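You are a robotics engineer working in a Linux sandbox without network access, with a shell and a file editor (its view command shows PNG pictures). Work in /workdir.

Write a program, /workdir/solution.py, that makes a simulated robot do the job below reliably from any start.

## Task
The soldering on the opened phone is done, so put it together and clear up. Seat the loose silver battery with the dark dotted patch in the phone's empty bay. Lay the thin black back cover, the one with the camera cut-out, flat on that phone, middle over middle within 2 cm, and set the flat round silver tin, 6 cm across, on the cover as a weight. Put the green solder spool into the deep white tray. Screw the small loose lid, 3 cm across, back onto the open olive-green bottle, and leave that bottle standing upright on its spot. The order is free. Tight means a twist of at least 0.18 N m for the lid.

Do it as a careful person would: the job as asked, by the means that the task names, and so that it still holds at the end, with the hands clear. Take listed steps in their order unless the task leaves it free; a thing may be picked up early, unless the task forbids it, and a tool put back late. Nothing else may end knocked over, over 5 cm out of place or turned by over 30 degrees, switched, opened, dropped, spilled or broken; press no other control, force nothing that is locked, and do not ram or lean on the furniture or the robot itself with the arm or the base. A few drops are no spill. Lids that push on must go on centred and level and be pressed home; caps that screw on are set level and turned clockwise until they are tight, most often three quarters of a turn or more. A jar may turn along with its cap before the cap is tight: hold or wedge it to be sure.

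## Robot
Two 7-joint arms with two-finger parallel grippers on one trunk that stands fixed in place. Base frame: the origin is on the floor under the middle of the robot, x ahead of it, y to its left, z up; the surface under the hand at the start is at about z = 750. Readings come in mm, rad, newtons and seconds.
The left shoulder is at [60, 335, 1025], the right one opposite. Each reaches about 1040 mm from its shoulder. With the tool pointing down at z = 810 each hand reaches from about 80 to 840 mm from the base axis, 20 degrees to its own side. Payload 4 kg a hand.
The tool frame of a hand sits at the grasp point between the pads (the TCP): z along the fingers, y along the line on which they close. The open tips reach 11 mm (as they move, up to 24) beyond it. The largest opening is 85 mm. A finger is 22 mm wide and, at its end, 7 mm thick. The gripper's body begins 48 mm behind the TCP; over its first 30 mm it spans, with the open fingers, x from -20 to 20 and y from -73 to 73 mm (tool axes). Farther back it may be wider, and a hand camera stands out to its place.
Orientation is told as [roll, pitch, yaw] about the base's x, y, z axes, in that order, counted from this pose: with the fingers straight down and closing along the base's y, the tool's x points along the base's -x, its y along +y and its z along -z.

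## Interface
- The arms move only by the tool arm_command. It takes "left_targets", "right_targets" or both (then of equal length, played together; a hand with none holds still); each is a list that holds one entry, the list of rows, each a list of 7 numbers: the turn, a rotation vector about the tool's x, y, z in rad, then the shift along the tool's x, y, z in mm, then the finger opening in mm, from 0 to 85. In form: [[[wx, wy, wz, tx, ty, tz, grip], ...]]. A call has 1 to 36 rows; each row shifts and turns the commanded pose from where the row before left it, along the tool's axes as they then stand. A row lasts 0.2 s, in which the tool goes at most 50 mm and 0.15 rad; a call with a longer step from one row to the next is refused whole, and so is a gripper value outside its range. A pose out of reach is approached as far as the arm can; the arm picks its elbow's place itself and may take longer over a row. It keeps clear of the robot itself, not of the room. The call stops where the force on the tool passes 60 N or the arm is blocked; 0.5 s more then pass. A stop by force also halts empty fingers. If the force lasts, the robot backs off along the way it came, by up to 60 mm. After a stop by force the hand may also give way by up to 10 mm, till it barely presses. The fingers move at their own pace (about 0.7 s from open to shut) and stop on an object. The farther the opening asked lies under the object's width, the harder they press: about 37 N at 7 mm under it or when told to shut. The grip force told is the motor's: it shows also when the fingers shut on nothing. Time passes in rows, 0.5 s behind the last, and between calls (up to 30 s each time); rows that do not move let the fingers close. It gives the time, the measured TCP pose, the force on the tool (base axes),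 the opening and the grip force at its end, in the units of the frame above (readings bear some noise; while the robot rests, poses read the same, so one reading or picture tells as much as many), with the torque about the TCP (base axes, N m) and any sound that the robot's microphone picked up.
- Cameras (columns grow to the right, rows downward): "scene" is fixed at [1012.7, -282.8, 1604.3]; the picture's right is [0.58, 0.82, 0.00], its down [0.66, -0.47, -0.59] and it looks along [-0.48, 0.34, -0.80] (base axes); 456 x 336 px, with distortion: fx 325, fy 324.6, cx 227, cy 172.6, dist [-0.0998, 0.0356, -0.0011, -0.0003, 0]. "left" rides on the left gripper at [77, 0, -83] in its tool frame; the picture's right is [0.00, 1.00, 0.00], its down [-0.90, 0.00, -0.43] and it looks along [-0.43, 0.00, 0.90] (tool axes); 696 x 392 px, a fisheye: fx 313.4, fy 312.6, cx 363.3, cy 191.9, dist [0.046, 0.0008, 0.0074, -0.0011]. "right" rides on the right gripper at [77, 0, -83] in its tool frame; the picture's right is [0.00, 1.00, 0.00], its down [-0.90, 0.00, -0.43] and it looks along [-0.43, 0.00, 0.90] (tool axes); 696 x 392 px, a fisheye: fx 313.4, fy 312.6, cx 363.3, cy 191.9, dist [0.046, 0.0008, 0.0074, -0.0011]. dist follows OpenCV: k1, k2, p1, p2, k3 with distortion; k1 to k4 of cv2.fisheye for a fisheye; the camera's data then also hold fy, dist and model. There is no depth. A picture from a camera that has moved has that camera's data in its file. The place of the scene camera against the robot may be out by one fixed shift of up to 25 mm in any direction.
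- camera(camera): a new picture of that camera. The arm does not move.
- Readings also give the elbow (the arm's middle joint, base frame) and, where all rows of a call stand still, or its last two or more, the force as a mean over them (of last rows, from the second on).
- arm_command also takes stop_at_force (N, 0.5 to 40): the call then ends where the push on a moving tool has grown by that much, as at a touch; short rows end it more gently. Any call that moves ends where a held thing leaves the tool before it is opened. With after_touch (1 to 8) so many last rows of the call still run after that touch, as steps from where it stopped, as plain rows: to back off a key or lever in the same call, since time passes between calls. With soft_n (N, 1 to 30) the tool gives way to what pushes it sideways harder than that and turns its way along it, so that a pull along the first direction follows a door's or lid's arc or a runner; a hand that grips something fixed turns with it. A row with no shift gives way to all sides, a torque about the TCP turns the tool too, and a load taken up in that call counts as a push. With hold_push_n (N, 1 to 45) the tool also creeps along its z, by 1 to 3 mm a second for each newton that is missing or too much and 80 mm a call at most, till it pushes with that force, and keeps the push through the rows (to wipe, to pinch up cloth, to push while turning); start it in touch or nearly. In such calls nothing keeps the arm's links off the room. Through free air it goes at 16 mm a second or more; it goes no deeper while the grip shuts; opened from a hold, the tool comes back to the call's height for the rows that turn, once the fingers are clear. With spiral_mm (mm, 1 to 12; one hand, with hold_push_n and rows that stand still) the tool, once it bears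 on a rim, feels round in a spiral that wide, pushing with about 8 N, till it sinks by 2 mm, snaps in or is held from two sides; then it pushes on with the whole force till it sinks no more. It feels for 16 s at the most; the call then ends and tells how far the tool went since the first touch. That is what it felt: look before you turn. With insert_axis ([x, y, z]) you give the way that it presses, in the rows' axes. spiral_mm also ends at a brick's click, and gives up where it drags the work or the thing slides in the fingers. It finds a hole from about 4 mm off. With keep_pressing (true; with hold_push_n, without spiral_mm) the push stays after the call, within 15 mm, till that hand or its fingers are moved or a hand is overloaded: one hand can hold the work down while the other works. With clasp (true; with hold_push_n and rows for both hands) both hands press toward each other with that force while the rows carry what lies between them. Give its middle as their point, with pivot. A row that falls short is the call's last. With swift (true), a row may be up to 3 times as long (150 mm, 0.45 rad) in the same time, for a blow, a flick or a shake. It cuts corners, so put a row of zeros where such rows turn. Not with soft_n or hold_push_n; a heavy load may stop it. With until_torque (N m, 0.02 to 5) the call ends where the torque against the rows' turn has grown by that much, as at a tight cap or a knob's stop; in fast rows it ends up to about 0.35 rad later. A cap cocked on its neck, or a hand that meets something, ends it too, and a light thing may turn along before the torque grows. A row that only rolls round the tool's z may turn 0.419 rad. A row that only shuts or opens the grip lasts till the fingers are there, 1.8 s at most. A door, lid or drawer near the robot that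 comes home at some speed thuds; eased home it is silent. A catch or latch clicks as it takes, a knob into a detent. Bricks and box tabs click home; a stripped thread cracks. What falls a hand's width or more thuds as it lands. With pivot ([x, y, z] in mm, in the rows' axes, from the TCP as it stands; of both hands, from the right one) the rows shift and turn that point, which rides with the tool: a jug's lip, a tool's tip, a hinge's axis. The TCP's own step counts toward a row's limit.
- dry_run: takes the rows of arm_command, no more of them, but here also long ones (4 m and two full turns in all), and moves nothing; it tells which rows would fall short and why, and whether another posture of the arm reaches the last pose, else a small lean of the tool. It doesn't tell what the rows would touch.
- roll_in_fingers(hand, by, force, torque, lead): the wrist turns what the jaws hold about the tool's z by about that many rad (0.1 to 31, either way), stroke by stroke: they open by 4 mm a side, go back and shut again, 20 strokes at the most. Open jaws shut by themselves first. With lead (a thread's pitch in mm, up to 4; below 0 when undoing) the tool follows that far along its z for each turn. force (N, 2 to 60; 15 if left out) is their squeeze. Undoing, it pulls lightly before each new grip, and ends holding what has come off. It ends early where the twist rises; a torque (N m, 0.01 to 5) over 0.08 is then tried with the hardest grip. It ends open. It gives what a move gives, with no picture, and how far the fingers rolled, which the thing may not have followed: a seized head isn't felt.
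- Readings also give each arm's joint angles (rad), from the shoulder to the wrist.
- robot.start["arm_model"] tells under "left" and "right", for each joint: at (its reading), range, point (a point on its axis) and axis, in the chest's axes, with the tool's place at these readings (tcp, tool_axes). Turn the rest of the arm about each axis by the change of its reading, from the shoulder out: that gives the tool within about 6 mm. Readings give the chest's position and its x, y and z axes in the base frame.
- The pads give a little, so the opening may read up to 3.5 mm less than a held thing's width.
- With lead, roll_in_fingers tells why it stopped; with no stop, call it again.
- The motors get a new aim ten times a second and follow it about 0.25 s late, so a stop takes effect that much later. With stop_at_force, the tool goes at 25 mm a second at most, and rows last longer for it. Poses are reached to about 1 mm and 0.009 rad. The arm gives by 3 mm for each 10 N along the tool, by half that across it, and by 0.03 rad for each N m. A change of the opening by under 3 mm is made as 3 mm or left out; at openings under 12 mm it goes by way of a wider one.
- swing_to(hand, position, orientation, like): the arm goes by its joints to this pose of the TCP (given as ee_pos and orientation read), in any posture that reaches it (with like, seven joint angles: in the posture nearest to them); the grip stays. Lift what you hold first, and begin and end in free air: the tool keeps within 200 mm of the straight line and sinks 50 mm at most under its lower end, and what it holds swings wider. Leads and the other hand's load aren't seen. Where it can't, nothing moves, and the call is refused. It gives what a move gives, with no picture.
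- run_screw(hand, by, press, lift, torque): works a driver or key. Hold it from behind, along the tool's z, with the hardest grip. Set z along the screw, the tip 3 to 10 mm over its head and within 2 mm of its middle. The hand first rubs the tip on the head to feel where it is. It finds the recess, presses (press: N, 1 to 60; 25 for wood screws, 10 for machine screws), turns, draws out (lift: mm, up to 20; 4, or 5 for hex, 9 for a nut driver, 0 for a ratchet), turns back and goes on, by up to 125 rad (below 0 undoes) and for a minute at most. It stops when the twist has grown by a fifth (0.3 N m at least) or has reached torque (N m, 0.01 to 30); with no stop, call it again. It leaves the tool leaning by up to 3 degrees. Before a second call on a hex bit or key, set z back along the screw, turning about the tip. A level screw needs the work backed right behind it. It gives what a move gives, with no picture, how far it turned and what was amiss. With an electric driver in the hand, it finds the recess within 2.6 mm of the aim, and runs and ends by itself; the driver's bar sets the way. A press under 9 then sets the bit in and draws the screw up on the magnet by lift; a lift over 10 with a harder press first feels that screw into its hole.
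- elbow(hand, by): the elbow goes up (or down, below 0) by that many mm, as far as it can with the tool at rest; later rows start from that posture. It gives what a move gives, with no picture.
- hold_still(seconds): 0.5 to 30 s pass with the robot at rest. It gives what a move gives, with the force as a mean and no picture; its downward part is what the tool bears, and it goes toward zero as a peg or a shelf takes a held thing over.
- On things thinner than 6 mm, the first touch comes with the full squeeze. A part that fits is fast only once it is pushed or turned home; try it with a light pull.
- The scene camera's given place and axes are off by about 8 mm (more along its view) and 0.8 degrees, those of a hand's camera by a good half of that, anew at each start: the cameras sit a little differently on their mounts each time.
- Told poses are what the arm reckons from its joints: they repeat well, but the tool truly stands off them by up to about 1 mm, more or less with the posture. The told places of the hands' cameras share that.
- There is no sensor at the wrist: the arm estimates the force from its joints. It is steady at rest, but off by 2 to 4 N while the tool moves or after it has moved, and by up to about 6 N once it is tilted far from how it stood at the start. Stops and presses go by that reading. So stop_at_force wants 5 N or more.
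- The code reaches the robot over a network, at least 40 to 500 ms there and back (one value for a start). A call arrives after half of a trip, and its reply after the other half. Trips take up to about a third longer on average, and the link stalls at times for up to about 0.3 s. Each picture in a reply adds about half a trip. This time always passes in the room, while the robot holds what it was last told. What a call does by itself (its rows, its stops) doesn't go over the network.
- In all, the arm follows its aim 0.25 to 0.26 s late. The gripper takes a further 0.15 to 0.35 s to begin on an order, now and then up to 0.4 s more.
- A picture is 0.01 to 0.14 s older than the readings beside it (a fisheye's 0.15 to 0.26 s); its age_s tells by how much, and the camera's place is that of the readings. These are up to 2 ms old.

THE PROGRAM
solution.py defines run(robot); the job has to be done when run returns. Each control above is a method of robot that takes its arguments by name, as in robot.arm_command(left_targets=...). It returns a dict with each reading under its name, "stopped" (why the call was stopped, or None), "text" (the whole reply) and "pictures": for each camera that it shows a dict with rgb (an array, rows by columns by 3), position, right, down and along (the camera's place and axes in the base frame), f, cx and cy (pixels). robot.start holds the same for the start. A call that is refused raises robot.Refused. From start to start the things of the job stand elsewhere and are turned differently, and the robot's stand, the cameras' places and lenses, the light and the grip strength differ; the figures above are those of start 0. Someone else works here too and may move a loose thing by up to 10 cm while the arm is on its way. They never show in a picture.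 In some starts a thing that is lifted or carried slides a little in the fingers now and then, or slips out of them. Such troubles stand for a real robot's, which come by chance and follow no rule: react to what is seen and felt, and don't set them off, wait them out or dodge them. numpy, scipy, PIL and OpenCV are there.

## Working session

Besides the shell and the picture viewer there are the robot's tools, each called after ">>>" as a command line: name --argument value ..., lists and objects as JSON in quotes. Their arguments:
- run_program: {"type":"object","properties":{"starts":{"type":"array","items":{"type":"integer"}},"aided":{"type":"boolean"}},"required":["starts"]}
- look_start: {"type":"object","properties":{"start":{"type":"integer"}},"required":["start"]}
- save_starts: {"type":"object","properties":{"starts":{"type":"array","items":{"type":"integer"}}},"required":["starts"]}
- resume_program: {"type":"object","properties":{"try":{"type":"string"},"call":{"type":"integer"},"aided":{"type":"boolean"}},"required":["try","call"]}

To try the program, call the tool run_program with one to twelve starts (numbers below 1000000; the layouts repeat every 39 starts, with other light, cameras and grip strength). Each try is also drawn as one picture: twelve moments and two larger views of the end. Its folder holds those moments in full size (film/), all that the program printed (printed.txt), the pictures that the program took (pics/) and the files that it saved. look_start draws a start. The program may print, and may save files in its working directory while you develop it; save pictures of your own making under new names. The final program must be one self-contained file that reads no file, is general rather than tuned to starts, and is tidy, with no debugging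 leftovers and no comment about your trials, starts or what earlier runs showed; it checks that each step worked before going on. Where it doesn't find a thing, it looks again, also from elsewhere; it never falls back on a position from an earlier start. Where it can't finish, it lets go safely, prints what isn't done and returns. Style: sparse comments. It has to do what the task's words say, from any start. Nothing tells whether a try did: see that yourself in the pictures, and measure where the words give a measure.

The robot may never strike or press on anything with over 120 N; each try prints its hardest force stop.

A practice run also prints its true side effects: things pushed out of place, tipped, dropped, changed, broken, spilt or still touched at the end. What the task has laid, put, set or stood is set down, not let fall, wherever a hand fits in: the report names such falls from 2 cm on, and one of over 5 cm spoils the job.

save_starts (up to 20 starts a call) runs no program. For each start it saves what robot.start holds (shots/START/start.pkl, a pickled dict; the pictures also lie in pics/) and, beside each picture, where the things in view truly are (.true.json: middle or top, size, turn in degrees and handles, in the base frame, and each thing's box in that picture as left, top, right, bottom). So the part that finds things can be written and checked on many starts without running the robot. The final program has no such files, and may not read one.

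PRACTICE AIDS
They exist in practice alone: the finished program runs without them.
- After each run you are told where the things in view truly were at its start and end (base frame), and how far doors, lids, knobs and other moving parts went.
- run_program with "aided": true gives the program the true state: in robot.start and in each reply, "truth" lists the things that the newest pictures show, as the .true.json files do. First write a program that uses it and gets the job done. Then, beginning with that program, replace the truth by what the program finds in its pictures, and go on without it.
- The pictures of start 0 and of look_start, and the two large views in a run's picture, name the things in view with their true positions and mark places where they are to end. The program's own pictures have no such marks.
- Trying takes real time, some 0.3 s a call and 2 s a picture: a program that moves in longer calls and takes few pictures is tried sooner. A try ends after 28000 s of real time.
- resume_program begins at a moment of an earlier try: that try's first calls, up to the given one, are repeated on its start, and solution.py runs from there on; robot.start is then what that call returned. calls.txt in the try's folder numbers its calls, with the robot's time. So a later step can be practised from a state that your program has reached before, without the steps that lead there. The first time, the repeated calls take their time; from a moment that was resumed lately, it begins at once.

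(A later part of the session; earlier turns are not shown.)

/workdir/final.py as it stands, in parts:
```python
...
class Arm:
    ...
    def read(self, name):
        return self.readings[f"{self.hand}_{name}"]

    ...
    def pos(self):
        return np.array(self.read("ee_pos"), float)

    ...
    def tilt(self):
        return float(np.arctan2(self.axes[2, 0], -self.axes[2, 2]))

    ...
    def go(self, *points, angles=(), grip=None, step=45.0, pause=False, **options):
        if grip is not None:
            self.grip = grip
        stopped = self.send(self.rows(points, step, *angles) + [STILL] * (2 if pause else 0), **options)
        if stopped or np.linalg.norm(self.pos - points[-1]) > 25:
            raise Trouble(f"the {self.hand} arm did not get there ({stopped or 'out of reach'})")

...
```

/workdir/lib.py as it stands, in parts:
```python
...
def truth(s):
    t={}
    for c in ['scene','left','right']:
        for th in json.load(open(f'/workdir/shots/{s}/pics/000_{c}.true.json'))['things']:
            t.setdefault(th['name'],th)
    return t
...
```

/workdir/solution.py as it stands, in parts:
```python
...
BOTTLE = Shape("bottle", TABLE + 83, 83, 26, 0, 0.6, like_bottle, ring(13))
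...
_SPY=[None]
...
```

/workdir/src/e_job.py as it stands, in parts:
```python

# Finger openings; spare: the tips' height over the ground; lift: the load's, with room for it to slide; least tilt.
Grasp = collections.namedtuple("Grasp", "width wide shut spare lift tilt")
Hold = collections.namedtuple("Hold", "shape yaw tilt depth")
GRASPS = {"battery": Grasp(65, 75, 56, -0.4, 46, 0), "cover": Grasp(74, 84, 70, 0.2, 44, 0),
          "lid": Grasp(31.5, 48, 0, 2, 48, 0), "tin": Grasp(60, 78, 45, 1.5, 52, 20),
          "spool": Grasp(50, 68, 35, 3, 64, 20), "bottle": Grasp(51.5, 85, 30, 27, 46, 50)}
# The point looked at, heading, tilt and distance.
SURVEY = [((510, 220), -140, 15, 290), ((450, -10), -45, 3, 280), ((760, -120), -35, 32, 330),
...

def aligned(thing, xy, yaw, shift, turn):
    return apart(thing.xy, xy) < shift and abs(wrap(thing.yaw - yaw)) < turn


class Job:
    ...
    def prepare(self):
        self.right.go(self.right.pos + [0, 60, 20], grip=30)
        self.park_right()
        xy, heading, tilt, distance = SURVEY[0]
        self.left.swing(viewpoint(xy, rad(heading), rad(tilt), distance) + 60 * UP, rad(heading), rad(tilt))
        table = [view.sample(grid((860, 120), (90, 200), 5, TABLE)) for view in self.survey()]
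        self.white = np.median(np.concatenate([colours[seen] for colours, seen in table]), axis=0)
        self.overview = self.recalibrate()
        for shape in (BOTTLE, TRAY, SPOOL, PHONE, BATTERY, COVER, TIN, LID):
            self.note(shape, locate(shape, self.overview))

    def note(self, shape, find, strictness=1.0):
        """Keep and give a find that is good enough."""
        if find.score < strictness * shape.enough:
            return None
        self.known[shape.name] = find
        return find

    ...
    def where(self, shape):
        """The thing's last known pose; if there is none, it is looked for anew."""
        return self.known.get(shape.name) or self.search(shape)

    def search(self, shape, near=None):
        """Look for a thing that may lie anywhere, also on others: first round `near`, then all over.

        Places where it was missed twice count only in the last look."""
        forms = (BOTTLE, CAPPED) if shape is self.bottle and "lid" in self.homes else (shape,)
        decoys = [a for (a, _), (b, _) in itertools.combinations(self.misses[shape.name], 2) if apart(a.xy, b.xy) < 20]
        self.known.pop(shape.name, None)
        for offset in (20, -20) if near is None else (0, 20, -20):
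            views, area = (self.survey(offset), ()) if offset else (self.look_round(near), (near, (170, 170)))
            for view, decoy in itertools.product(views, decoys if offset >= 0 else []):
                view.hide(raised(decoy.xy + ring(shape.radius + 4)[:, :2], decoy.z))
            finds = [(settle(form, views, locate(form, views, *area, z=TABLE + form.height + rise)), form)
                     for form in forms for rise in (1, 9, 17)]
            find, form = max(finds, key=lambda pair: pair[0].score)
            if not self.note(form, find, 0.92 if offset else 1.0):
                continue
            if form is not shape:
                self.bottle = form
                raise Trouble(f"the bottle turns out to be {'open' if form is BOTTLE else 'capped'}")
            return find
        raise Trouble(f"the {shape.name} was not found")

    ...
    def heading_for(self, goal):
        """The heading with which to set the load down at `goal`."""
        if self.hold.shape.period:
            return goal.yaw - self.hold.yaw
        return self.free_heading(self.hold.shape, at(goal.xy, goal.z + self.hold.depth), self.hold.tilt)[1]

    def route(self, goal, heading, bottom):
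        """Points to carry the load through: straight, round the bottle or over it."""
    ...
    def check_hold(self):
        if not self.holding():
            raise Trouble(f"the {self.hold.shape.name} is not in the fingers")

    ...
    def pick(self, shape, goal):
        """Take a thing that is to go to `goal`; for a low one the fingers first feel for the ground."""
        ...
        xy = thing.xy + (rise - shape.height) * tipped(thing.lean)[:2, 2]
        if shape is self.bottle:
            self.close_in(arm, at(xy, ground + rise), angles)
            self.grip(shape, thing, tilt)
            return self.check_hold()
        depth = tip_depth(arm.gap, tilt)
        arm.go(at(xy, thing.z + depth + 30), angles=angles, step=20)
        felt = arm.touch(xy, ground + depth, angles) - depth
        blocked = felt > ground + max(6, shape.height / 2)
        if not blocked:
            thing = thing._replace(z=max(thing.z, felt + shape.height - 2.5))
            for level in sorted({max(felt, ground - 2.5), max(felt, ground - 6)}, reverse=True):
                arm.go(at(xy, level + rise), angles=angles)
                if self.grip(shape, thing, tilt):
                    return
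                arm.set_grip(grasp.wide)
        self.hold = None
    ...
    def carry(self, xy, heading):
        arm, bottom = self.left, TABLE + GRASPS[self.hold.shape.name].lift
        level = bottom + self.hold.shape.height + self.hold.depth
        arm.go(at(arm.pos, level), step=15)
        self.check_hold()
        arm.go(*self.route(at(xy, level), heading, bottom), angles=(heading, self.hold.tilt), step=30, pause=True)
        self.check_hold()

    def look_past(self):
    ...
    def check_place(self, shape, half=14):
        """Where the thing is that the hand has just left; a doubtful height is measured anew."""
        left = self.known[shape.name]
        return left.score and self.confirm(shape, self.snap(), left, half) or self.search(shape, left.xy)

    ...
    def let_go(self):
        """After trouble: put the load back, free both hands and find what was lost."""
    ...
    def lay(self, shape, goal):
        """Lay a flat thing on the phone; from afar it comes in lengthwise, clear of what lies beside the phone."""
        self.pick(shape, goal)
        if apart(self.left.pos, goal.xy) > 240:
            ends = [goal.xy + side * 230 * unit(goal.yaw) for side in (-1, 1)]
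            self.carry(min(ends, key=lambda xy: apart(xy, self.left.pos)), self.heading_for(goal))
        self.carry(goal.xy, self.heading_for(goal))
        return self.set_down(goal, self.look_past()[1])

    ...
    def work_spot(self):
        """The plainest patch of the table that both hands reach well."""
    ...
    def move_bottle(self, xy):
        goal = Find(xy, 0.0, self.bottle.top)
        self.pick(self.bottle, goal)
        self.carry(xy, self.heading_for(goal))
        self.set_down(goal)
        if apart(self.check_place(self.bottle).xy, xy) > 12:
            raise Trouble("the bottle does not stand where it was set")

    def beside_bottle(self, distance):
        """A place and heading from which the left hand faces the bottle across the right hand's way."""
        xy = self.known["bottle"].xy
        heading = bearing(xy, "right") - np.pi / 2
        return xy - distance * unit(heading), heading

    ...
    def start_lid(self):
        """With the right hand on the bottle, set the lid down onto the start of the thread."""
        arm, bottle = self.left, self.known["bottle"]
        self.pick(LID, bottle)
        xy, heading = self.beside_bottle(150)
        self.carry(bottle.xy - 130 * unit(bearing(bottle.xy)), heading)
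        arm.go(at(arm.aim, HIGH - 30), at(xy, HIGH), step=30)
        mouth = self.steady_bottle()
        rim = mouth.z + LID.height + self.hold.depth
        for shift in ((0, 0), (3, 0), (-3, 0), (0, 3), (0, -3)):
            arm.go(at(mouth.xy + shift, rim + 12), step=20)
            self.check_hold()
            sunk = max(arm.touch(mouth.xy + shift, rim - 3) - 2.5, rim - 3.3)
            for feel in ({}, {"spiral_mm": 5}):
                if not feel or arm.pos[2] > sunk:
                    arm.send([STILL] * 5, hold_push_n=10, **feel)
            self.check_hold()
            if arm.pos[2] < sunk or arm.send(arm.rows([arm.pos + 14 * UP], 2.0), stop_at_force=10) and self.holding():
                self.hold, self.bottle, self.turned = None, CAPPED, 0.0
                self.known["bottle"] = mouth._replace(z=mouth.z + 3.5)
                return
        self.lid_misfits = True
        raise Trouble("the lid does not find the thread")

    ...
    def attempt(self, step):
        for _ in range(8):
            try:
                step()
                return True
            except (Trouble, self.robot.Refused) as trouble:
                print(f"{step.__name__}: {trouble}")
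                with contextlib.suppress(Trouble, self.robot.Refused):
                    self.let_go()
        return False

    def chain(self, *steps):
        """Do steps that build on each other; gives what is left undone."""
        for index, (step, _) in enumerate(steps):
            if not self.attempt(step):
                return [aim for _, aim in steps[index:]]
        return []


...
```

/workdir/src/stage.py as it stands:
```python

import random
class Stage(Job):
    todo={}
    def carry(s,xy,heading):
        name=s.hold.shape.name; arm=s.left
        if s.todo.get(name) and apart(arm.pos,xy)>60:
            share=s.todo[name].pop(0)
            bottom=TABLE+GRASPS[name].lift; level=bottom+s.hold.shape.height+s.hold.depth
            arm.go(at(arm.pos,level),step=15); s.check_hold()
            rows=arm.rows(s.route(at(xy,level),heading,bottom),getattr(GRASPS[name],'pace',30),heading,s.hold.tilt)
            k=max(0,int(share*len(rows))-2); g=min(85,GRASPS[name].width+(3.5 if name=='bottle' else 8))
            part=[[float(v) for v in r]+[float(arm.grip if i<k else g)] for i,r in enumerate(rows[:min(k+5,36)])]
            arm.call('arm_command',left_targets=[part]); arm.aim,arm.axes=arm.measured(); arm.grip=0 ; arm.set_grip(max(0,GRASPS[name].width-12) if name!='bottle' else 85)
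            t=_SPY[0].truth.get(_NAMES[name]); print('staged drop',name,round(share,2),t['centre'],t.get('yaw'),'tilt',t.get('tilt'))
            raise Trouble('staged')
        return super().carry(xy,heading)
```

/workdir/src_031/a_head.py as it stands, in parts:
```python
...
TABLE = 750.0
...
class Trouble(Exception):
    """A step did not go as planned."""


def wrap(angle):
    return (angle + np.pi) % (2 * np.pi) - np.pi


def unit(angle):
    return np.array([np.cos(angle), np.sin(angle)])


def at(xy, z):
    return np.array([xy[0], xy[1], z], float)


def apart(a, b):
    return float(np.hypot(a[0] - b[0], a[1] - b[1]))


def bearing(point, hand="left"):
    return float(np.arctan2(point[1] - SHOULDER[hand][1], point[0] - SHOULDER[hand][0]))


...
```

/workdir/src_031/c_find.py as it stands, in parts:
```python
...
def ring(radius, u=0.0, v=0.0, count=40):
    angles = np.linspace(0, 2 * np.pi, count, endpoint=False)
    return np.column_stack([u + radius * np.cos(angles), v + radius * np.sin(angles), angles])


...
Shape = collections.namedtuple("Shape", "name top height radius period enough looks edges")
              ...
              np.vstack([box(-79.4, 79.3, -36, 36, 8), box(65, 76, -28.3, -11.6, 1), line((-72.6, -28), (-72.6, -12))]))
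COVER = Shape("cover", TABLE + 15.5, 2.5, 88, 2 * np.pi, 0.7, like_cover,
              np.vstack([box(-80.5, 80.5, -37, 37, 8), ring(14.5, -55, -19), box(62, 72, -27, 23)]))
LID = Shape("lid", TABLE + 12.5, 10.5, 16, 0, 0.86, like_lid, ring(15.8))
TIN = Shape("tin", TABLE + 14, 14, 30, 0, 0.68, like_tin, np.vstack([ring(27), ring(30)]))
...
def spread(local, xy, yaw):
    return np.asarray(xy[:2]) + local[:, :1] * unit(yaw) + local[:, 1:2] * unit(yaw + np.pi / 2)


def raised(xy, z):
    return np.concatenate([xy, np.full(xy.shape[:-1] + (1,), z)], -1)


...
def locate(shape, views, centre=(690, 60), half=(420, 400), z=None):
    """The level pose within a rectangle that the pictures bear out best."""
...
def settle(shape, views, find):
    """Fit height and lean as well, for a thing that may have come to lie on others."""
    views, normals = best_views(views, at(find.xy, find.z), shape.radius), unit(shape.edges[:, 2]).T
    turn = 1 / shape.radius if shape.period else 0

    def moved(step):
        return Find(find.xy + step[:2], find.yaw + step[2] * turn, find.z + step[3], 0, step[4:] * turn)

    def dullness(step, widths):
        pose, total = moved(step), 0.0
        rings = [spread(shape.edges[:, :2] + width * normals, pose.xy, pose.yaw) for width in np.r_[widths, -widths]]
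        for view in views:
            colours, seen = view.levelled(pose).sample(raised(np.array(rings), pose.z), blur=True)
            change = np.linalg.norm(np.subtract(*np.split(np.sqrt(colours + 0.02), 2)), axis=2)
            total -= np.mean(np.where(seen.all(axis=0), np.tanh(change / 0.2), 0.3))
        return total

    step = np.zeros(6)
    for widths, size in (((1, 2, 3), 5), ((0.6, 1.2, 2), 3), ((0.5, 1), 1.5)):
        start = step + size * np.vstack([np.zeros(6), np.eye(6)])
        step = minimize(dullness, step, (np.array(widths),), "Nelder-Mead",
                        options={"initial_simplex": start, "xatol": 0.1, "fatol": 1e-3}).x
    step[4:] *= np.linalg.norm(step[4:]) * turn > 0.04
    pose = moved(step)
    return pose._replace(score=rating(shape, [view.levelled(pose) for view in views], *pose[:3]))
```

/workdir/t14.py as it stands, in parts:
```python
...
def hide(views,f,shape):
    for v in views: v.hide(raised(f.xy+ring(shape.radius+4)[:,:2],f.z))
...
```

View /workdir/v/a.png

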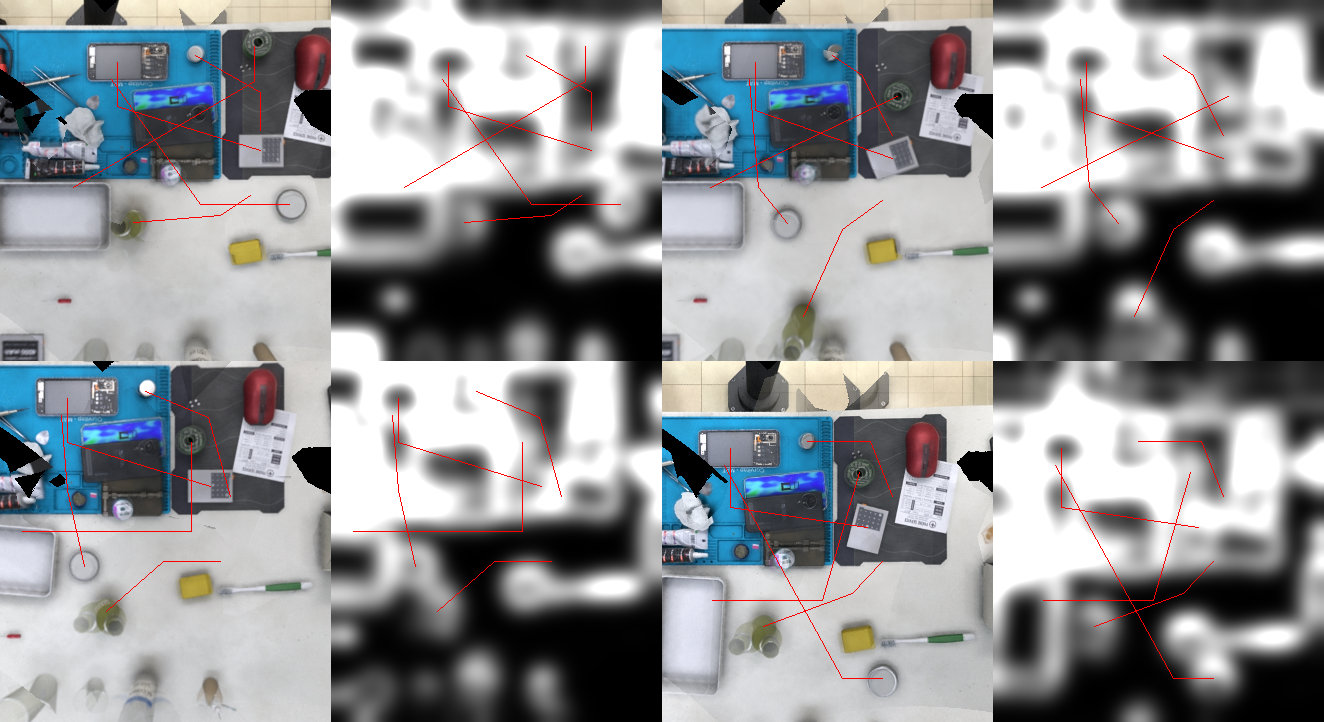

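```bash
cd /workdir; python - <<'E'
def rep(a,b):
    global s
    assert s.count(a)==1,(s.count(a),a)
    s=s.replace(a,b)
p='src/a_head.py'; s=open(p).read()
rep('''    """A step did not go as planned."""
''','''    """A step did not go as planned."""


class Missing(Trouble):
    """A thing was not found anywhere."""
''')
open(p,'w').write(s)
p='src/c_find.py'; s=open(p).read()
rep('''        pose, total = moved(step), 0.0
''','''        pose = moved(step)
        total = max(TABLE + shape.height - 2 - pose.z, 0.0)
''')
rep('16, 0, 0.86, like_lid','16, 0, 0.76, like_lid')
rep('''COVER = Shape("cover"''','''LENSES = np.array([[-55.0, -19.0]])
COVER = Shape("cover"''')
rep('ring(14.5, -55, -19)','ring(14.5, *LENSES[0])')
open(p,'w').write(s)
p='src/e_job.py'; s=open(p).read()
rep('''# Finger openings; spare: the tips' height over the ground; lift: the load's, with room for it to slide; least tilt.
Grasp = collections.namedtuple("Grasp", "width wide shut spare lift tilt")
''','''# Finger openings; the tips' best and greatest height over the ground; least tilt; the load's lift and pace.
Grasp = collections.namedtuple("Grasp", "width wide shut spare limit tilt lift pace")
''')
rep('''GRASPS = {"battery": Grasp(65, 75, 56, -0.4, 46, 0), "cover": Grasp(74, 84, 70, 0.2, 44, 0),
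          "lid": Grasp(31.5, 48, 0, 2, 48, 0), "tin": Grasp(60, 78, 45, 1.5, 52, 20),
          "spool": Grasp(50, 68, 35, 3, 64, 20), "bottle": Grasp(51.5, 85, 30, 27, 46, 50)}
''','''GRASPS = {"battery": Grasp(65, 75, 56, -0.4, 6, 0, 46, 30), "cover": Grasp(74, 84, 70, 0.2, 6, 0, 44, 30),
          "lid": Grasp(31.5, 48, 0, 2, 10, 0, 48, 30), "tin": Grasp(60, 78, 45, 1.5, 7, 20, 52, 30),
          "spool": Grasp(50, 68, 35, 3, 13, 20, 64, 30), "bottle": Grasp(51.5, 85, 30, 27, 27, 50, 46, 14)}
''')
rep("blocked = felt > ground + max(6, shape.height / 2)","blocked = felt > ground + grasp.limit")
rep('''        arm, bottom = self.left, TABLE + GRASPS[self.hold.shape.name].lift
        level = bottom + self.hold.shape.height + self.hold.depth
        arm.go(at(arm.pos, level), step=15)
        self.check_hold()
        arm.go(*self.route(at(xy, level), heading, bottom), angles=(heading, self.hold.tilt), step=30, pause=True)
        self.check_hold()
''','''        arm, grasp = self.left, GRASPS[self.hold.shape.name]
        level = TABLE + grasp.lift + self.hold.shape.height + self.hold.depth
        arm.go(at(arm.pos, level), step=15)
        self.check_hold()
        way = self.route(at(xy, level), heading, TABLE + grasp.lift)
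        arm.go(*way, angles=(heading, self.hold.tilt), step=grasp.pace, pause=True)
        self.check_hold()

    def carry_round(self, xy, heading):
        """Carry a small load round the open case under the cover, out of which it could hardly be got back."""
        cover = self.homes.get("cover") or self.known.get("cover")
        near, far = sorted((self.left.pos[:2], xy), key=lambda point: point[0])
        if cover and near[0] < cover.xy[0] - 60 and near[1] < cover.xy[1] + 70 < far[1]:
            self.carry((near[0], cover.xy[1] + 130), heading)
        self.carry(xy, heading)
''')
rep('''        """Lay a flat thing on the phone; from afar it comes in lengthwise, clear of what lies beside the phone."""
        self.pick(shape, goal)
        if apart(self.left.pos, goal.xy) > 240:
            ends = [goal.xy + side * 230 * unit(goal.yaw) for side in (-1, 1)]
            self.carry(min(ends, key=lambda xy: apart(xy, self.left.pos)), self.heading_for(goal))
        self.carry(goal.xy, self.heading_for(goal))
''','''        self.pick(shape, goal)
        self.carry_round(goal.xy, self.heading_for(goal))
''')
rep('''        arm, bottle = self.left, self.known["bottle"]
        self.pick(LID, bottle)
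        xy, heading = self.beside_bottle(150)
        self.carry(bottle.xy - 130 * unit(bearing(bottle.xy)), heading)
''','''        arm, bottle, home = self.left, self.known["bottle"], self.homes.get("lid")
        # A lid that has slipped may lie aslant: lay it on level ground first.
        if home and apart(self.where(LID).xy, home.xy) > 12:
            self.lay(LID, home)
            self.check_place(LID)
        self.pick(LID, bottle)
        xy, heading = self.beside_bottle(150)
        self.carry_round(bottle.xy - 130 * unit(bearing(bottle.xy)), heading)
''')
rep('''            self.note(shape, locate(shape, self.overview))
''','''            self.note(shape, locate(shape, self.overview))
        if "lid" in self.known and self.lookalike(self.known["lid"]):
            del self.known["lid"]
''')
rep('''    def search(self, shape, near=None):''','''    def lookalike(self, lid):
        """Whether a find for the lid is the cover's camera ring, or something that was there before the lid got lost."""
        cover, home = self.known.get("cover"), self.homes.get("lid")
        if cover and apart(lid.xy, spread(LENSES, cover.xy, cover.yaw)[0]) < 14:
            return True
        return home and apart(lid.xy, home.xy) > 30 and locate(LID, self.overview, lid.xy, (9, 9), lid.z).score > 0.35

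    def search(self, shape, near=None):''')
rep('''            for view, decoy in itertools.product(views, decoys if offset >= 0 else []):
                view.hide(raised(decoy.xy + ring(shape.radius + 4)[:, :2], decoy.z))
            finds = [(settle(form, views, locate(form, views, *area, z=TABLE + form.height + rise)), form)
                     for form in forms for rise in (1, 9, 17)]
            find, form = max(finds, key=lambda pair: pair[0].score)
            if not self.note(form, find, 0.92 if offset else 1.0):
                continue
''','''            hidden, find = decoys if offset >= 0 else [], None
            while not find and len(hidden) < 6:
                for view, decoy in itertools.product(views, hidden):
                    view.hide(raised(decoy.xy + ring(shape.radius + 4)[:, :2], decoy.z))
                finds = [(settle(form, views, locate(form, views, *area, z=TABLE + form.height + rise)), form)
                         for form in forms for rise in (1, 9, 17)]
                find, form = max(finds, key=lambda pair: pair[0].score)
                if shape is LID and self.lookalike(find):
                    hidden, find = hidden + [find], None
            if not find or not self.note(form, find, 0.92 if offset else 1.0):
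                continue
''')
rep('raise Trouble(f"the {shape.name} was not found")','raise Missing(f"the {shape.name} was not found")')
rep('''        for _ in range(8):
            try:
                step()
                return True
            except (Trouble, self.robot.Refused) as trouble:
                print(f"{step.__name__}: {trouble}")
''','''        patience = 12
        while patience > 0:
            try:
                step()
                return True
            except (Trouble, self.robot.Refused) as trouble:
                print(f"{step.__name__}: {trouble}")
                patience -= 5 if isinstance(trouble, Missing) else 1
''')
open(p,'w').write(s)
E
grep -n "while not find and len(hidden) < 6" src/e_job.py
```

```text
136:            while not find and len(hidden) < 6:
```

```bash
cd /workdir; python - <<'E'
def rep(a,b):
    global s
    assert s.count(a)==1,(s.count(a),a)
    s=s.replace(a,b)
p='src/e_job.py'; s=open(p).read()
a=s.index('            hidden, find = decoys if'); b=s.index('            if form is not shape:')
s=s[:a]+'''            for decoy in decoys if offset >= 0 else []:
                blank(views, shape, decoy)
            find, form = max(((self.best_find(form, views, area), form) for form in forms), key=lambda pair: pair[0].score)
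            if not self.note(form, find, 0.92 if offset else 1.0):
                continue
'''+s[b:]
rep('''    def search(self, shape, near=None):''','''    def best_find(self, shape, views, area):
        for _ in range(4):
            finds = [locate(shape, views, *area, z=TABLE + shape.height + rise) for rise in (1, 9, 17)]
            find = max((settle(shape, views, find) for find in finds), key=lambda find: find.score)
            if shape is not LID or not self.lookalike(find):
                return find
            blank(views, shape, find)
        return find._replace(score=0.0)

    def search(self, shape, near=None):''')
rep('''def aligned(thing''','''def blank(views, shape, find):
    for view in views:
        view.hide(raised(find.xy + ring(shape.radius + 4)[:, :2], find.z))


def aligned(thing''')
open(p,'w').write(s)
p='src/stage.py'; s=open(p).read()
rep("k=max(0,int(share*len(rows))-2); g=min(85,GRASPS[name].width+(3.5 if name=='bottle' else 8))","k=max(0,int(share*len(rows))-2); g=min(85,GRASPS[name].width+(5 if name=='bottle' else 8))")
rep("rows[:min(k+5,36)]","rows[:min(k+4,36)]")
open(p,'w').write(s)
E
cat > src/exp.py <<'E'
def _real_run(robot):
    rnd=random.Random(int(robot.start['left_ee_pos'][0]*10))
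    job=Stage(robot); job.attempt(job.prepare)
    job.todo={'bottle':[rnd.uniform(.2,.6),rnd.uniform(.3,.7)],'lid':[rnd.uniform(.3,.7),rnd.uniform(.4,.9)]}
    job.carry_round=job.carry
    print(job.chain((job.close_bottle,'lid')))
    job.todo={'bottle':[rnd.uniform(.2,.7)]}
    print(job.chain((job.return_bottle,'back')))
E
sh mk.sh; cat src/stage.py src/exp.py >> solution.py
```

```text
1271 ../final.py
```

>>> run_program --starts '[26,28,32,36,37]' --aided true

```text
start 26: the program ran to its end; ended at 579 s after 309 calls; force stops 0; side effects: none; picture: runs/034_start26/film.png
truly, at the start (base frame, mm): phone battery middle [600.0, 280.0, 754.0], turned -90.0 degrees; phone battery bay top [424.0, -5.0, 755.0], turned -90.0 degrees; back cover middle [550.0, 103.0, 765.0], turned -85.0 degrees; opened phone middle [424.0, 13.0, 756.0], turned -90.0 degrees; alcohol pad tin middle [708.0, 339.0, 757.0], turned 60.0 degrees; solder spool middle [393.0, 268.0, 765.0], turned 105.0 degrees; white tray top [729.0, -133.0, 753.0], turned -90.0 degrees; flux bottle middle [745.0, 26.0, 791.0], turned 60.0 degrees; lamp head middle [471.0, -230.0, 1115.0], turned to -0.0 degrees (shut 0.0, open 50.0); crumpled tissue middle [554.0, -72.0, 763.0]; gooseneck lamp middle [511.0, -281.0, 947.0], turned -90.0 degrees; white glue tube middle [603.0, -118.0, 763.0], turned -150.0 degrees; cap of the black glue tube middle [636.0, -59.0, 770.0], turned 26.0 degrees; opening pick middle [501.0, -54.0, 753.0], turned -123.0 degrees; silicone repair mat middle [507.0, -27.0, 753.0], turned -90.0 degrees; fan rotor middle [543.0, -208.0, 782.0], turned to 0.0 degrees (shut 0.0, open 360.0)
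truly, at the end (base frame, mm): phone battery middle [600.0, 280.0, 754.0], turned -90.0 degrees; phone battery bay top [424.0, -5.0, 755.0], turned -90.0 degrees; back cover middle [550.0, 103.0, 765.0], turned -85.0 degrees; opened phone middle [424.0, 13.0, 756.0], turned -90.0 degrees; alcohol pad tin middle [708.0, 339.0, 757.0], turned 60.0 degrees; solder spool middle [393.0, 268.0, 765.0], turned 105.0 degrees; white tray top [729.0, -133.0, 753.0], turned -90.0 degrees; flux bottle middle [746.0, 26.0, 791.0], turned 33.0 degrees; lid middle [746.0, 26.0, 831.0], turned 173.0 degrees; desolder wick reel middle [643.0, 100.0, 766.0], turned -80.0 degrees; rosin pot middle [629.0, 18.0, 758.0], turned -90.0 degrees; sim card middle [619.0, 46.0, 753.0], turned -98.0 degrees; board holder middle [615.0, 124.0, 764.0], turned -90.0 degrees; cap of the black glue tube middle [636.0, -59.0, 770.0], turned 26.0 degrees; cleaning sponge middle [800.0, 250.0, 761.0]; white tray middle [729.0, -133.0, 766.0], turned -90.0 degrees
truly, parts that move: lamp head turns from 0 (shut) to 50 (open) degrees: -0 at the start, -0 to -0 on the way, -0 at the end; fan rotor turns from 0 (shut) to 360 (open) degrees: 0 at the start, 0 to 0 on the way, 0 at the end; holder jaw slides from 0 (shut) to 35 (open) mm: -0 at the start, -0 to -0 on the way, -0 at the end; mouse wheel turns from 0 (shut) to 360 (open) degrees: -0 at the start, -0 to -0 on the way, -0 at the end; secondary mouse button turns from 0 (shut) to 2 (open) degrees: -0 at the start, -0 to -0 on the way, -0 at the end; primary mouse button turns from 0 (shut) to 2 (open) degrees: -0 at the start, -0 to -0 on the way, -0 at the end; tweezers leg turns from 0 (shut) to 4 (open) degrees: -0 at the start, -0 to -0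 on the way, -0 at the end; speaker plate screw turns from 0 (shut) to 1080 (open) degrees: 0 at the start, 0 to 0 on the way, 0 at the end
staged drop bottle 0.22 [743.0, 57.0, 791.0] 72.0 tilt 0
close_bottle: staged
staged drop bottle 0.68 [724.0, 157.0, 791.0] 117.0 tilt 0
close_bottle: staged
staged drop lid 0.53 [451.0, 177.0, 764.0] -85.0 tilt 19
close_bottle: staged
close_bottle: the fingers did not get round the lid
close_bottle: the fingers did not get round the lid
staged drop lid 0.63 [498.0, 216.0, 757.0] -77.0 tilt 0
close_bottle: staged
[]
staged drop bottle 0.34 [716.0, 184.0, 791.0] 82.0 tilt 0
return_bottle: staged
[]
t 578.3

start 28: the program ran to its end; ended at 571 s after 308 calls; force stops 0; side effects: none; picture: runs/034_start28/film.png
truly, at the start (base frame, mm): phone battery middle [600.0, 218.0, 754.0], turned 93.0 degrees; phone battery bay top [424.0, -55.0, 755.0], turned -90.0 degrees; back cover middle [550.0, 53.0, 765.0], turned -85.0 degrees; opened phone middle [424.0, -37.0, 756.0], turned -90.0 degrees; alcohol pad tin middle [699.0, 284.0, 757.0], turned 9.0 degrees; solder spool middle [496.0, 245.0, 765.0], turned -85.0 degrees; white tray top [729.0, -183.0, 753.0], turned -90.0 degrees; flux bottle middle [768.0, 27.0, 791.0], turned 152.0 degrees; lamp head middle [471.0, -280.0, 1115.0], turned to -0.0 degrees (shut 0.0, open 50.0); gooseneck lamp middle [511.0, -331.0, 947.0], turned -90.0 degrees; precision screwdriver middle [459.0, -183.0, 762.0], turned 15.0 degrees; tweezers middle [470.0, -178.0, 755.0], turned -130.0 degrees; tweezers leg middle [478.0, -175.0, 755.0], turned to -0.0 degrees (shut 0.0, open 4.0); opening pick middle [501.0, -104.0, 753.0], turned -123.0 degrees; crumpled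 tissue middle [554.0, -122.0, 763.0]; silicone repair mat middle [507.0, -77.0, 753.0], turned -90.0 degrees
truly, at the end (base frame, mm): phone battery middle [600.0, 218.0, 754.0], turned 93.0 degrees; phone battery bay top [424.0, -55.0, 755.0], turned -90.0 degrees; back cover middle [550.0, 51.0, 765.0], turned -86.0 degrees; opened phone middle [424.0, -37.0, 756.0], turned -90.0 degrees; alcohol pad tin middle [699.0, 284.0, 757.0], turned 9.0 degrees; solder spool middle [496.0, 245.0, 765.0], turned -85.0 degrees; white tray top [729.0, -183.0, 753.0], turned -90.0 degrees; flux bottle middle [769.0, 26.0, 791.0], turned 141.0 degrees; lid middle [769.0, 26.0, 831.0], turned 145.0 degrees; desolder wick reel middle [643.0, 50.0, 766.0], turned -80.0 degrees; holder jaw middle [615.0, 33.0, 767.0], slid to -0.0 (shut 0.0, open 35.0); board holder middle [615.0, 74.0, 764.0], turned -90.0 degrees; sim card middle [618.0, -4.0, 753.0], turned -98.0 degrees; rosin pot middle [629.0, -32.0, 758.0], turned -90.0 degrees; cleaning sponge middle [800.0, 200.0, 761.0]; cap of the black glue tube middle [636.0, -109.0, 770.0], turned 26.0 degrees
truly, parts that move: lamp head turns from 0 (shut) to 50 (open) degrees: -0 at the start, -0 to -0 on the way, -0 at the end; tweezers leg turns from 0 (shut) to 4 (open) degrees: -0 at the start, -0 to -0 on the way, -0 at the end; mouse wheel turns from 0 (shut) to 360 (open) degrees: -0 at the start, -0 to -0 on the way, -0 at the end; secondary mouse button turns from 0 (shut) to 2 (open) degrees: -0 at the start, -0 to -0 on the way, -0 at the end; primary mouse button turns from 0 (shut) to 2 (open) degrees: -0 at the start, -0 to -0 on the way, -0 at the end; holder jaw slides from 0 (shut) to 35 (open) mm: -0 at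 the start, -0 to -0 on the way, -0 at the end; heating plate switch slides from 0 (shut) to 8 (open) mm: -0 at the start, -0 to -0 on the way, -0 at the end; heat dial turns from 0 (shut) to 180 (open) degrees: 0 at the start, 0 to 0 on the way, 0 at the end
staged drop bottle 0.29 [757.0, 69.0, 791.0] 127.0 tilt 0
close_bottle: staged
staged drop bottle 0.48 [741.0, 108.0, 791.0] 145.0 tilt 0
close_bottle: staged
staged drop lid 0.46 [462.0, 137.0, 765.0] -98.0 tilt 21
close_bottle: staged
close_bottle: the fingers did not get round the lid
staged drop lid 0.59 [500.0, 163.0, 759.0] -107.0 tilt 4
close_bottle: staged
[]
staged drop bottle 0.28 [715.0, 170.0, 791.0] 151.0 tilt 0
return_bottle: staged
[]
t 570.4

start 32: the program ran to its end; ended at 661 s after 394 calls; force stops 0; side effects: flux bottle tipped; flux bottle was pushed out of place; picture: runs/034_start32/film.png
truly, at the start (base frame, mm): phone battery middle [600.0, 230.0, 754.0], turned -90.0 degrees; phone battery bay top [424.0, -55.0, 755.0], turned -90.0 degrees; back cover middle [550.0, 53.0, 765.0], turned -85.0 degrees; opened phone middle [424.0, -37.0, 756.0], turned -90.0 degrees; alcohol pad tin middle [892.0, 199.0, 757.0], turned -66.0 degrees; solder spool middle [526.0, 205.0, 765.0], turned -89.0 degrees; white tray top [729.0, -183.0, 753.0], turned -90.0 degrees; flux bottle middle [776.0, 27.0, 791.0], turned 30.0 degrees; lamp head middle [471.0, -280.0, 1115.0], turned to -0.0 degrees (shut 0.0, open 50.0); gooseneck lamp middle [511.0, -331.0, 947.0], turned -90.0 degrees; fan rotor middle [543.0, -258.0, 782.0], turned to 0.0 degrees (shut 0.0, open 360.0); small cooling fan middle [551.0, -257.0, 770.0], turned -91.0 degrees; precision screwdriver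 middle [459.0, -183.0, 762.0], turned 15.0 degrees; crumpled tissue middle [554.0, -122.0, 763.0]; tweezers leg middle [478.0, -175.0, 755.0], turned to -0.0 degrees (shut 0.0, open 4.0); tweezers middle [470.0, -178.0, 755.0], turned -130.0 degrees
truly, at the end (base frame, mm): phone battery middle [600.0, 230.0, 754.0], turned -90.0 degrees; phone battery bay top [424.0, -55.0, 755.0], turned -90.0 degrees; back cover middle [550.0, 53.0, 765.0], turned -85.0 degrees; opened phone middle [424.0, -37.0, 756.0], turned -90.0 degrees; alcohol pad tin middle [892.0, 199.0, 757.0], turned -66.0 degrees; solder spool middle [506.0, 228.0, 765.0], turned -87.0 degrees; white tray top [727.0, -195.0, 753.0], turned -92.0 degrees; flux bottle middle [814.0, -7.0, 776.0], turned 83.0 degrees; sim card holder middle [498.0, 65.0, 755.0], turned -85.0 degrees; phone case middle [512.0, 56.0, 758.0], turned -85.0 degrees; board holder middle [615.0, 74.0, 764.0], turned -90.0 degrees; holder jaw middle [615.0, 33.0, 767.0], slid to -0.0 (shut 0.0, open 35.0); connector bracket middle [437.0, 192.0, 753.0], turned 25.0 degrees; connector bracket middle [433.0, 204.0, 753.0], turned -140.0 degrees; desolder wick reel middle [643.0, 50.0, 766.0], turned -80.0 degrees; sim card middle [618.0, -4.0, 753.0], turned -98.0 degrees
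truly, parts that move: lamp head turns from 0 (shut) to 50 (open) degrees: -0 at the start, -0 to -0 on the way, -0 at the end; fan rotor turns from 0 (shut) to 360 (open) degrees: 0 at the start, 0 to 0 on the way, 0 at the end; tweezers leg turns from 0 (shut) to 4 (open) degrees: -0 at the start, -0 to -0 on the way, -0 at the end; secondary mouse button turns from 0 (shut) to 2 (open) degrees: -0 at the start, -0 to -0 on the way, -0 at the end; mouse wheel turns from 0 (shut) to 360 (open) degrees: -0 at the start, -0 to -0 on the way, -0 at the end; primary mouse button turns from 0 (shut) to 2 (open) degrees: -0 at the start, -0 to -0 on the way, -0 at the end; holder jaw slides from 0 (shut) to 35 (open) mm: -0 at the start, -0 to -0 on the way, -0 at the end; heating plate switch slides from 0 (shut) to 8 (open) mm: -0 at the start, -0 to -0 on the way, -0 at the end
staged drop bottle 0.25 [763.0, 58.0, 791.0] 23.0 tilt 0
close_bottle: staged
staged drop bottle 0.53 [739.0, 115.0, 791.0] 19.0 tilt 0
close_bottle: staged
staged drop lid 0.61 [475.0, 159.0, 759.0] -97.0 tilt 5
close_bottle: staged
staged drop lid 0.72 [437.0, 120.0, 760.0] -63.0 tilt 6
close_bottle: staged
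close_bottle: the fingers did not get round the lid
[]
staged drop bottle 0.38 [812.0, -17.0, 776.0] 83.0 tilt 90
return_bottle: staged
return_bottle: the bottle was not found
return_bottle: the bottle was not found
return_bottle: the bottle was not found
['back']
t 660.8

start 36: the program ran to its end; ended at 530 s after 299 calls; force stops 0; side effects: flux bottle tipped; flux bottle was pushed out of place; picture: runs/034_start36/film.png
truly, at the start (base frame, mm): phone battery middle [616.0, 221.0, 754.0], turned -71.0 degrees; phone battery bay top [424.0, -55.0, 755.0], turned -90.0 degrees; back cover middle [550.0, 54.0, 765.0], turned -85.0 degrees; opened phone middle [424.0, -36.0, 756.0], turned -90.0 degrees; alcohol pad tin middle [747.0, 10.0, 757.0], turned -118.0 degrees; solder spool middle [493.0, 230.0, 765.0], turned -110.0 degrees; white tray top [729.0, -183.0, 753.0], turned -90.0 degrees; flux bottle middle [932.0, 42.0, 791.0], turned 3.0 degrees; lamp head middle [471.0, -280.0, 1115.0], turned to -0.0 degrees (shut 0.0, open 50.0); gooseneck lamp middle [511.0, -330.0, 947.0], turned -90.0 degrees; mouse wheel middle [453.0, 326.0, 777.0], turned to -0.0 degrees (shut 0.0, open 360.0); secondary mouse button middle [455.0, 309.0, 771.0], turned to -0.0 degrees (shut 0.0, open 2.0); primary mouse button middle [456.0, 343.0, 771.0], turned to -0.0 degrees (shut 0.0, open 2.0); computer mouse middle [425.0, 327.0, 771.0], turned -91.0 degrees; job sheet middle [514.0, 340.0, 752.0], its own corners [[455.0, 405.0, 750.0], [434.0, 303.0, 752.0], [572.0, 275.0, 752.0], [593.0, 377.0, 752.0]], 100% lying open; mouse pad middle [505.0, 265.0, 751.0], turned -90.0 degrees
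truly, at the end (base frame, mm): phone battery middle [616.0, 221.0, 754.0], turned -71.0 degrees; phone battery bay top [424.0, -55.0, 755.0], turned -90.0 degrees; back cover middle [550.0, 54.0, 765.0], turned -85.0 degrees; opened phone middle [424.0, -36.0, 756.0], turned -90.0 degrees; alcohol pad tin middle [747.0, 10.0, 757.0], turned -118.0 degrees; solder spool middle [493.0, 230.0, 765.0], turned -110.0 degrees; white tray top [729.0, -183.0, 753.0], turned -90.0 degrees; flux bottle middle [717.0, 165.0, 776.0], turned 105.0 degrees; sim card holder middle [498.0, 65.0, 755.0], turned -84.0 degrees; phone case middle [512.0, 57.0, 758.0], turned -84.0 degrees; lid middle [410.0, 100.0, 758.0], turned -90.0 degrees; board holder middle [615.0, 74.0, 764.0], turned -90.0 degrees; holder jaw middle [615.0, 34.0, 767.0], slid to -0.0 (shut 0.0, open 35.0); connector bracket middle [436.0, 192.0, 753.0], turned 25.0 degrees; desolder wick reel middle [642.0, 50.0, 766.0], turned -80.0 degrees; sim card middle [619.0, -4.0, 753.0], turned -98.0 degrees
truly, parts that move: lamp head turns from 0 (shut) to 50 (open) degrees: -0 at the start, -0 to -0 on the way, -0 at the end; mouse wheel turns from 0 (shut) to 360 (open) degrees: -0 at the start, -0 to -0 on the way, -0 at the end; secondary mouse button turns from 0 (shut) to 2 (open) degrees: -0 at the start, -0 to -0 on the way, -0 at the end; primary mouse button turns from 0 (shut) to 2 (open) degrees: -0 at the start, -0 to -0 on the way, -0 at the end; heating plate switch slides from 0 (shut) to 8 (open) mm: -0 at the start, -0 to -0 on the way, -0 at the end; holder jaw slides from 0 (shut) to 35 (open) mm: -0 at the start, -0 to -0 on the way, -0 at the end; heat dial turns from 0 (shut) to 180 (open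) degrees: 0 at the start, 0 to 0 on the way, 0 at the end
staged drop bottle 0.38 [861.0, 118.0, 791.0] 17.0 tilt 0
close_bottle: staged
staged drop bottle 0.67 [717.0, 165.0, 776.0] 105.0 tilt 90
close_bottle: staged
close_bottle: the bottle was not found
close_bottle: the bottle was not found
['lid']
return_bottle: the bottle was not found
return_bottle: the bottle was not found
return_bottle: the bottle was not found
['back']
t 530.2

start 37: the program ran to its end; ended at 544 s after 306 calls; force stops 0; side effects: flux bottle tipped; flux bottle was pushed out of place; picture: runs/034_start37/film.png
truly, at the start (base frame, mm): phone battery middle [571.0, 260.0, 754.0], turned 16.0 degrees; phone battery bay top [424.0, -5.0, 755.0], turned -90.0 degrees; back cover middle [550.0, 103.0, 765.0], turned -85.0 degrees; opened phone middle [424.0, 13.0, 756.0], turned -90.0 degrees; alcohol pad tin middle [782.0, 40.0, 757.0], turned 87.0 degrees; solder spool middle [475.0, 239.0, 765.0], turned 74.0 degrees; white tray top [729.0, -133.0, 753.0], turned -90.0 degrees; flux bottle middle [913.0, 22.0, 791.0], turned -127.0 degrees; lamp head middle [471.0, -230.0, 1115.0], turned to -0.0 degrees (shut 0.0, open 50.0); gooseneck lamp middle [511.0, -281.0, 947.0], turned -90.0 degrees; fan rotor middle [543.0, -208.0, 782.0], turned to 0.0 degrees (shut 0.0, open 360.0); lamp switch middle [534.0, -281.0, 800.0], slid to -0.0 (shut 0.0, open 6.0); small cooling fan middle [551.0, -207.0, 770.0], turned -91.0 degrees; precision screwdriver middle [459.0, -133.0, 762.0], turned 15.0 degrees; cap of the white glue tube middle [602.0, -178.0, 767.0], turned -150.0 degrees; screwdriver swivel cap middle [471.0, -194.0, 760.0], turned to -7.6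 degrees (shut 0.0, open 360.0)
truly, at the end (base frame, mm): phone battery middle [571.0, 260.0, 754.0], turned 16.0 degrees; phone battery bay top [424.0, -5.0, 755.0], turned -90.0 degrees; back cover middle [550.0, 103.0, 765.0], turned -85.0 degrees; opened phone middle [424.0, 13.0, 756.0], turned -90.0 degrees; alcohol pad tin middle [782.0, 40.0, 757.0], turned 87.0 degrees; solder spool middle [475.0, 239.0, 765.0], turned 74.0 degrees; white tray top [729.0, -133.0, 753.0], turned -90.0 degrees; flux bottle middle [913.0, 65.0, 776.0], turned -110.0 degrees; phone case middle [512.0, 106.0, 758.0], turned -85.0 degrees; sim card holder middle [498.0, 115.0, 755.0], turned -85.0 degrees; lid middle [410.0, 150.0, 758.0], turned -90.0 degrees; holder jaw middle [615.0, 83.0, 767.0], slid to -0.0 (shut 0.0, open 35.0); board holder middle [615.0, 124.0, 764.0], turned -90.0 degrees; desolder wick reel middle [643.0, 100.0, 766.0], turned -80.0 degrees; sim card middle [619.0, 46.0, 753.0], turned -98.0 degrees; silicone repair mat middle [507.0, -27.0, 753.0], turned -90.0 degrees
truly, parts that move: lamp head turns from 0 (shut) to 50 (open) degrees: -0 at the start, -0 to -0 on the way, -0 at the end; fan rotor turns from 0 (shut) to 360 (open) degrees: 0 at the start, 0 to 0 on the way, 0 at the end; lamp switch slides from 0 (shut) to 6 (open) mm: -0 at the start, -0 to -0 on the way, -0 at the end; screwdriver swivel cap turns from 0 (shut) to 360 (open) degrees: -7.6 at the start, -7.6 to -7.6 on the way, -7.6 at the end; tweezers leg turns from 0 (shut) to 4 (open) degrees: -0 at the start, -0 to -0 on the way, -0 at the end; mouse wheel turns from 0 (shut) to 360 (open) degrees: -0 at the start, -0 to -0 on the way, -0 at the end; secondary mouse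 button turns from 0 (shut) to 2 (open) degrees: -0 at the start, -0 to -0 on the way, -0 at the end; primary mouse button turns from 0 (shut) to 2 (open) degrees: -0 at the start, -0 to -0 on the way, -0 at the end
staged drop bottle 0.38 [913.0, 65.0, 776.0] -110.0 tilt 90
close_bottle: staged
close_bottle: the bottle was not found
close_bottle: the bottle was not found
close_bottle: the bottle was not found
['lid']
return_bottle: the bottle was not found
return_bottle: the bottle was not found
return_bottle: the bottle was not found
['back']
t 543.4
```

```bash
cd /workdir; python - <<'E'
def rep(a,b):
    global s
    assert s.count(a)==1,(s.count(a),a)
    s=s.replace(a,b)
p='src/e_job.py'; s=open(p).read()
rep("least tilt; the load's lift and pace.","least tilt; the load's lift.")
rep('tilt lift pace"','tilt lift"')
rep('''GRASPS = {"battery": Grasp(65, 75, 56, -0.4, 6, 0, 46, 30), "cover": Grasp(74, 84, 70, 0.2, 6, 0, 44, 30),
          "lid": Grasp(31.5, 48, 0, 2, 10, 0, 48, 30), "tin": Grasp(60, 78, 45, 1.5, 7, 20, 52, 30),
          "spool": Grasp(50, 68, 35, 3, 13, 20, 64, 30), "bottle": Grasp(51.5, 85, 30, 27, 27, 50, 46, 14)}
''','''GRASPS = {"battery": Grasp(65, 75, 56, -0.4, 6, 0, 46), "cover": Grasp(74, 84, 70, 0.2, 6, 0, 44),
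          "lid": Grasp(31.5, 48, 0, 2, 10, 0, 48), "tin": Grasp(60, 78, 45, 1.5, 7, 20, 52),
          "spool": Grasp(50, 68, 35, 3, 13, 20, 64), "bottle": Grasp(51.5, 85, 30, 27, 27, 50, 63)}
''')
rep("step=grasp.pace,","step=30,")
open(p,'w').write(s)
E
cat > src/exp.py <<'E'
def _real_run(robot):
    rnd=random.Random(int(robot.start['left_ee_pos'][0]*10))
    job=Stage(robot); job.attempt(job.prepare)
    home=job.where(BOTTLE).xy; spot=job.work_spot()
    for i in range(6):
        job.todo={'bottle':[rnd.uniform(.3,.8)]}
        try: job.move_bottle(max((home,spot),key=lambda p:apart(p,job.where(BOTTLE).xy)))
        except Trouble:
            if _SPY[0].truth['flux bottle']['tilt']>30: break
            try: job.let_go()
            except Trouble: break
E
sh mk.sh; cat src/stage.py src/exp.py >> solution.py
```

```text
1271 ../final.py
```

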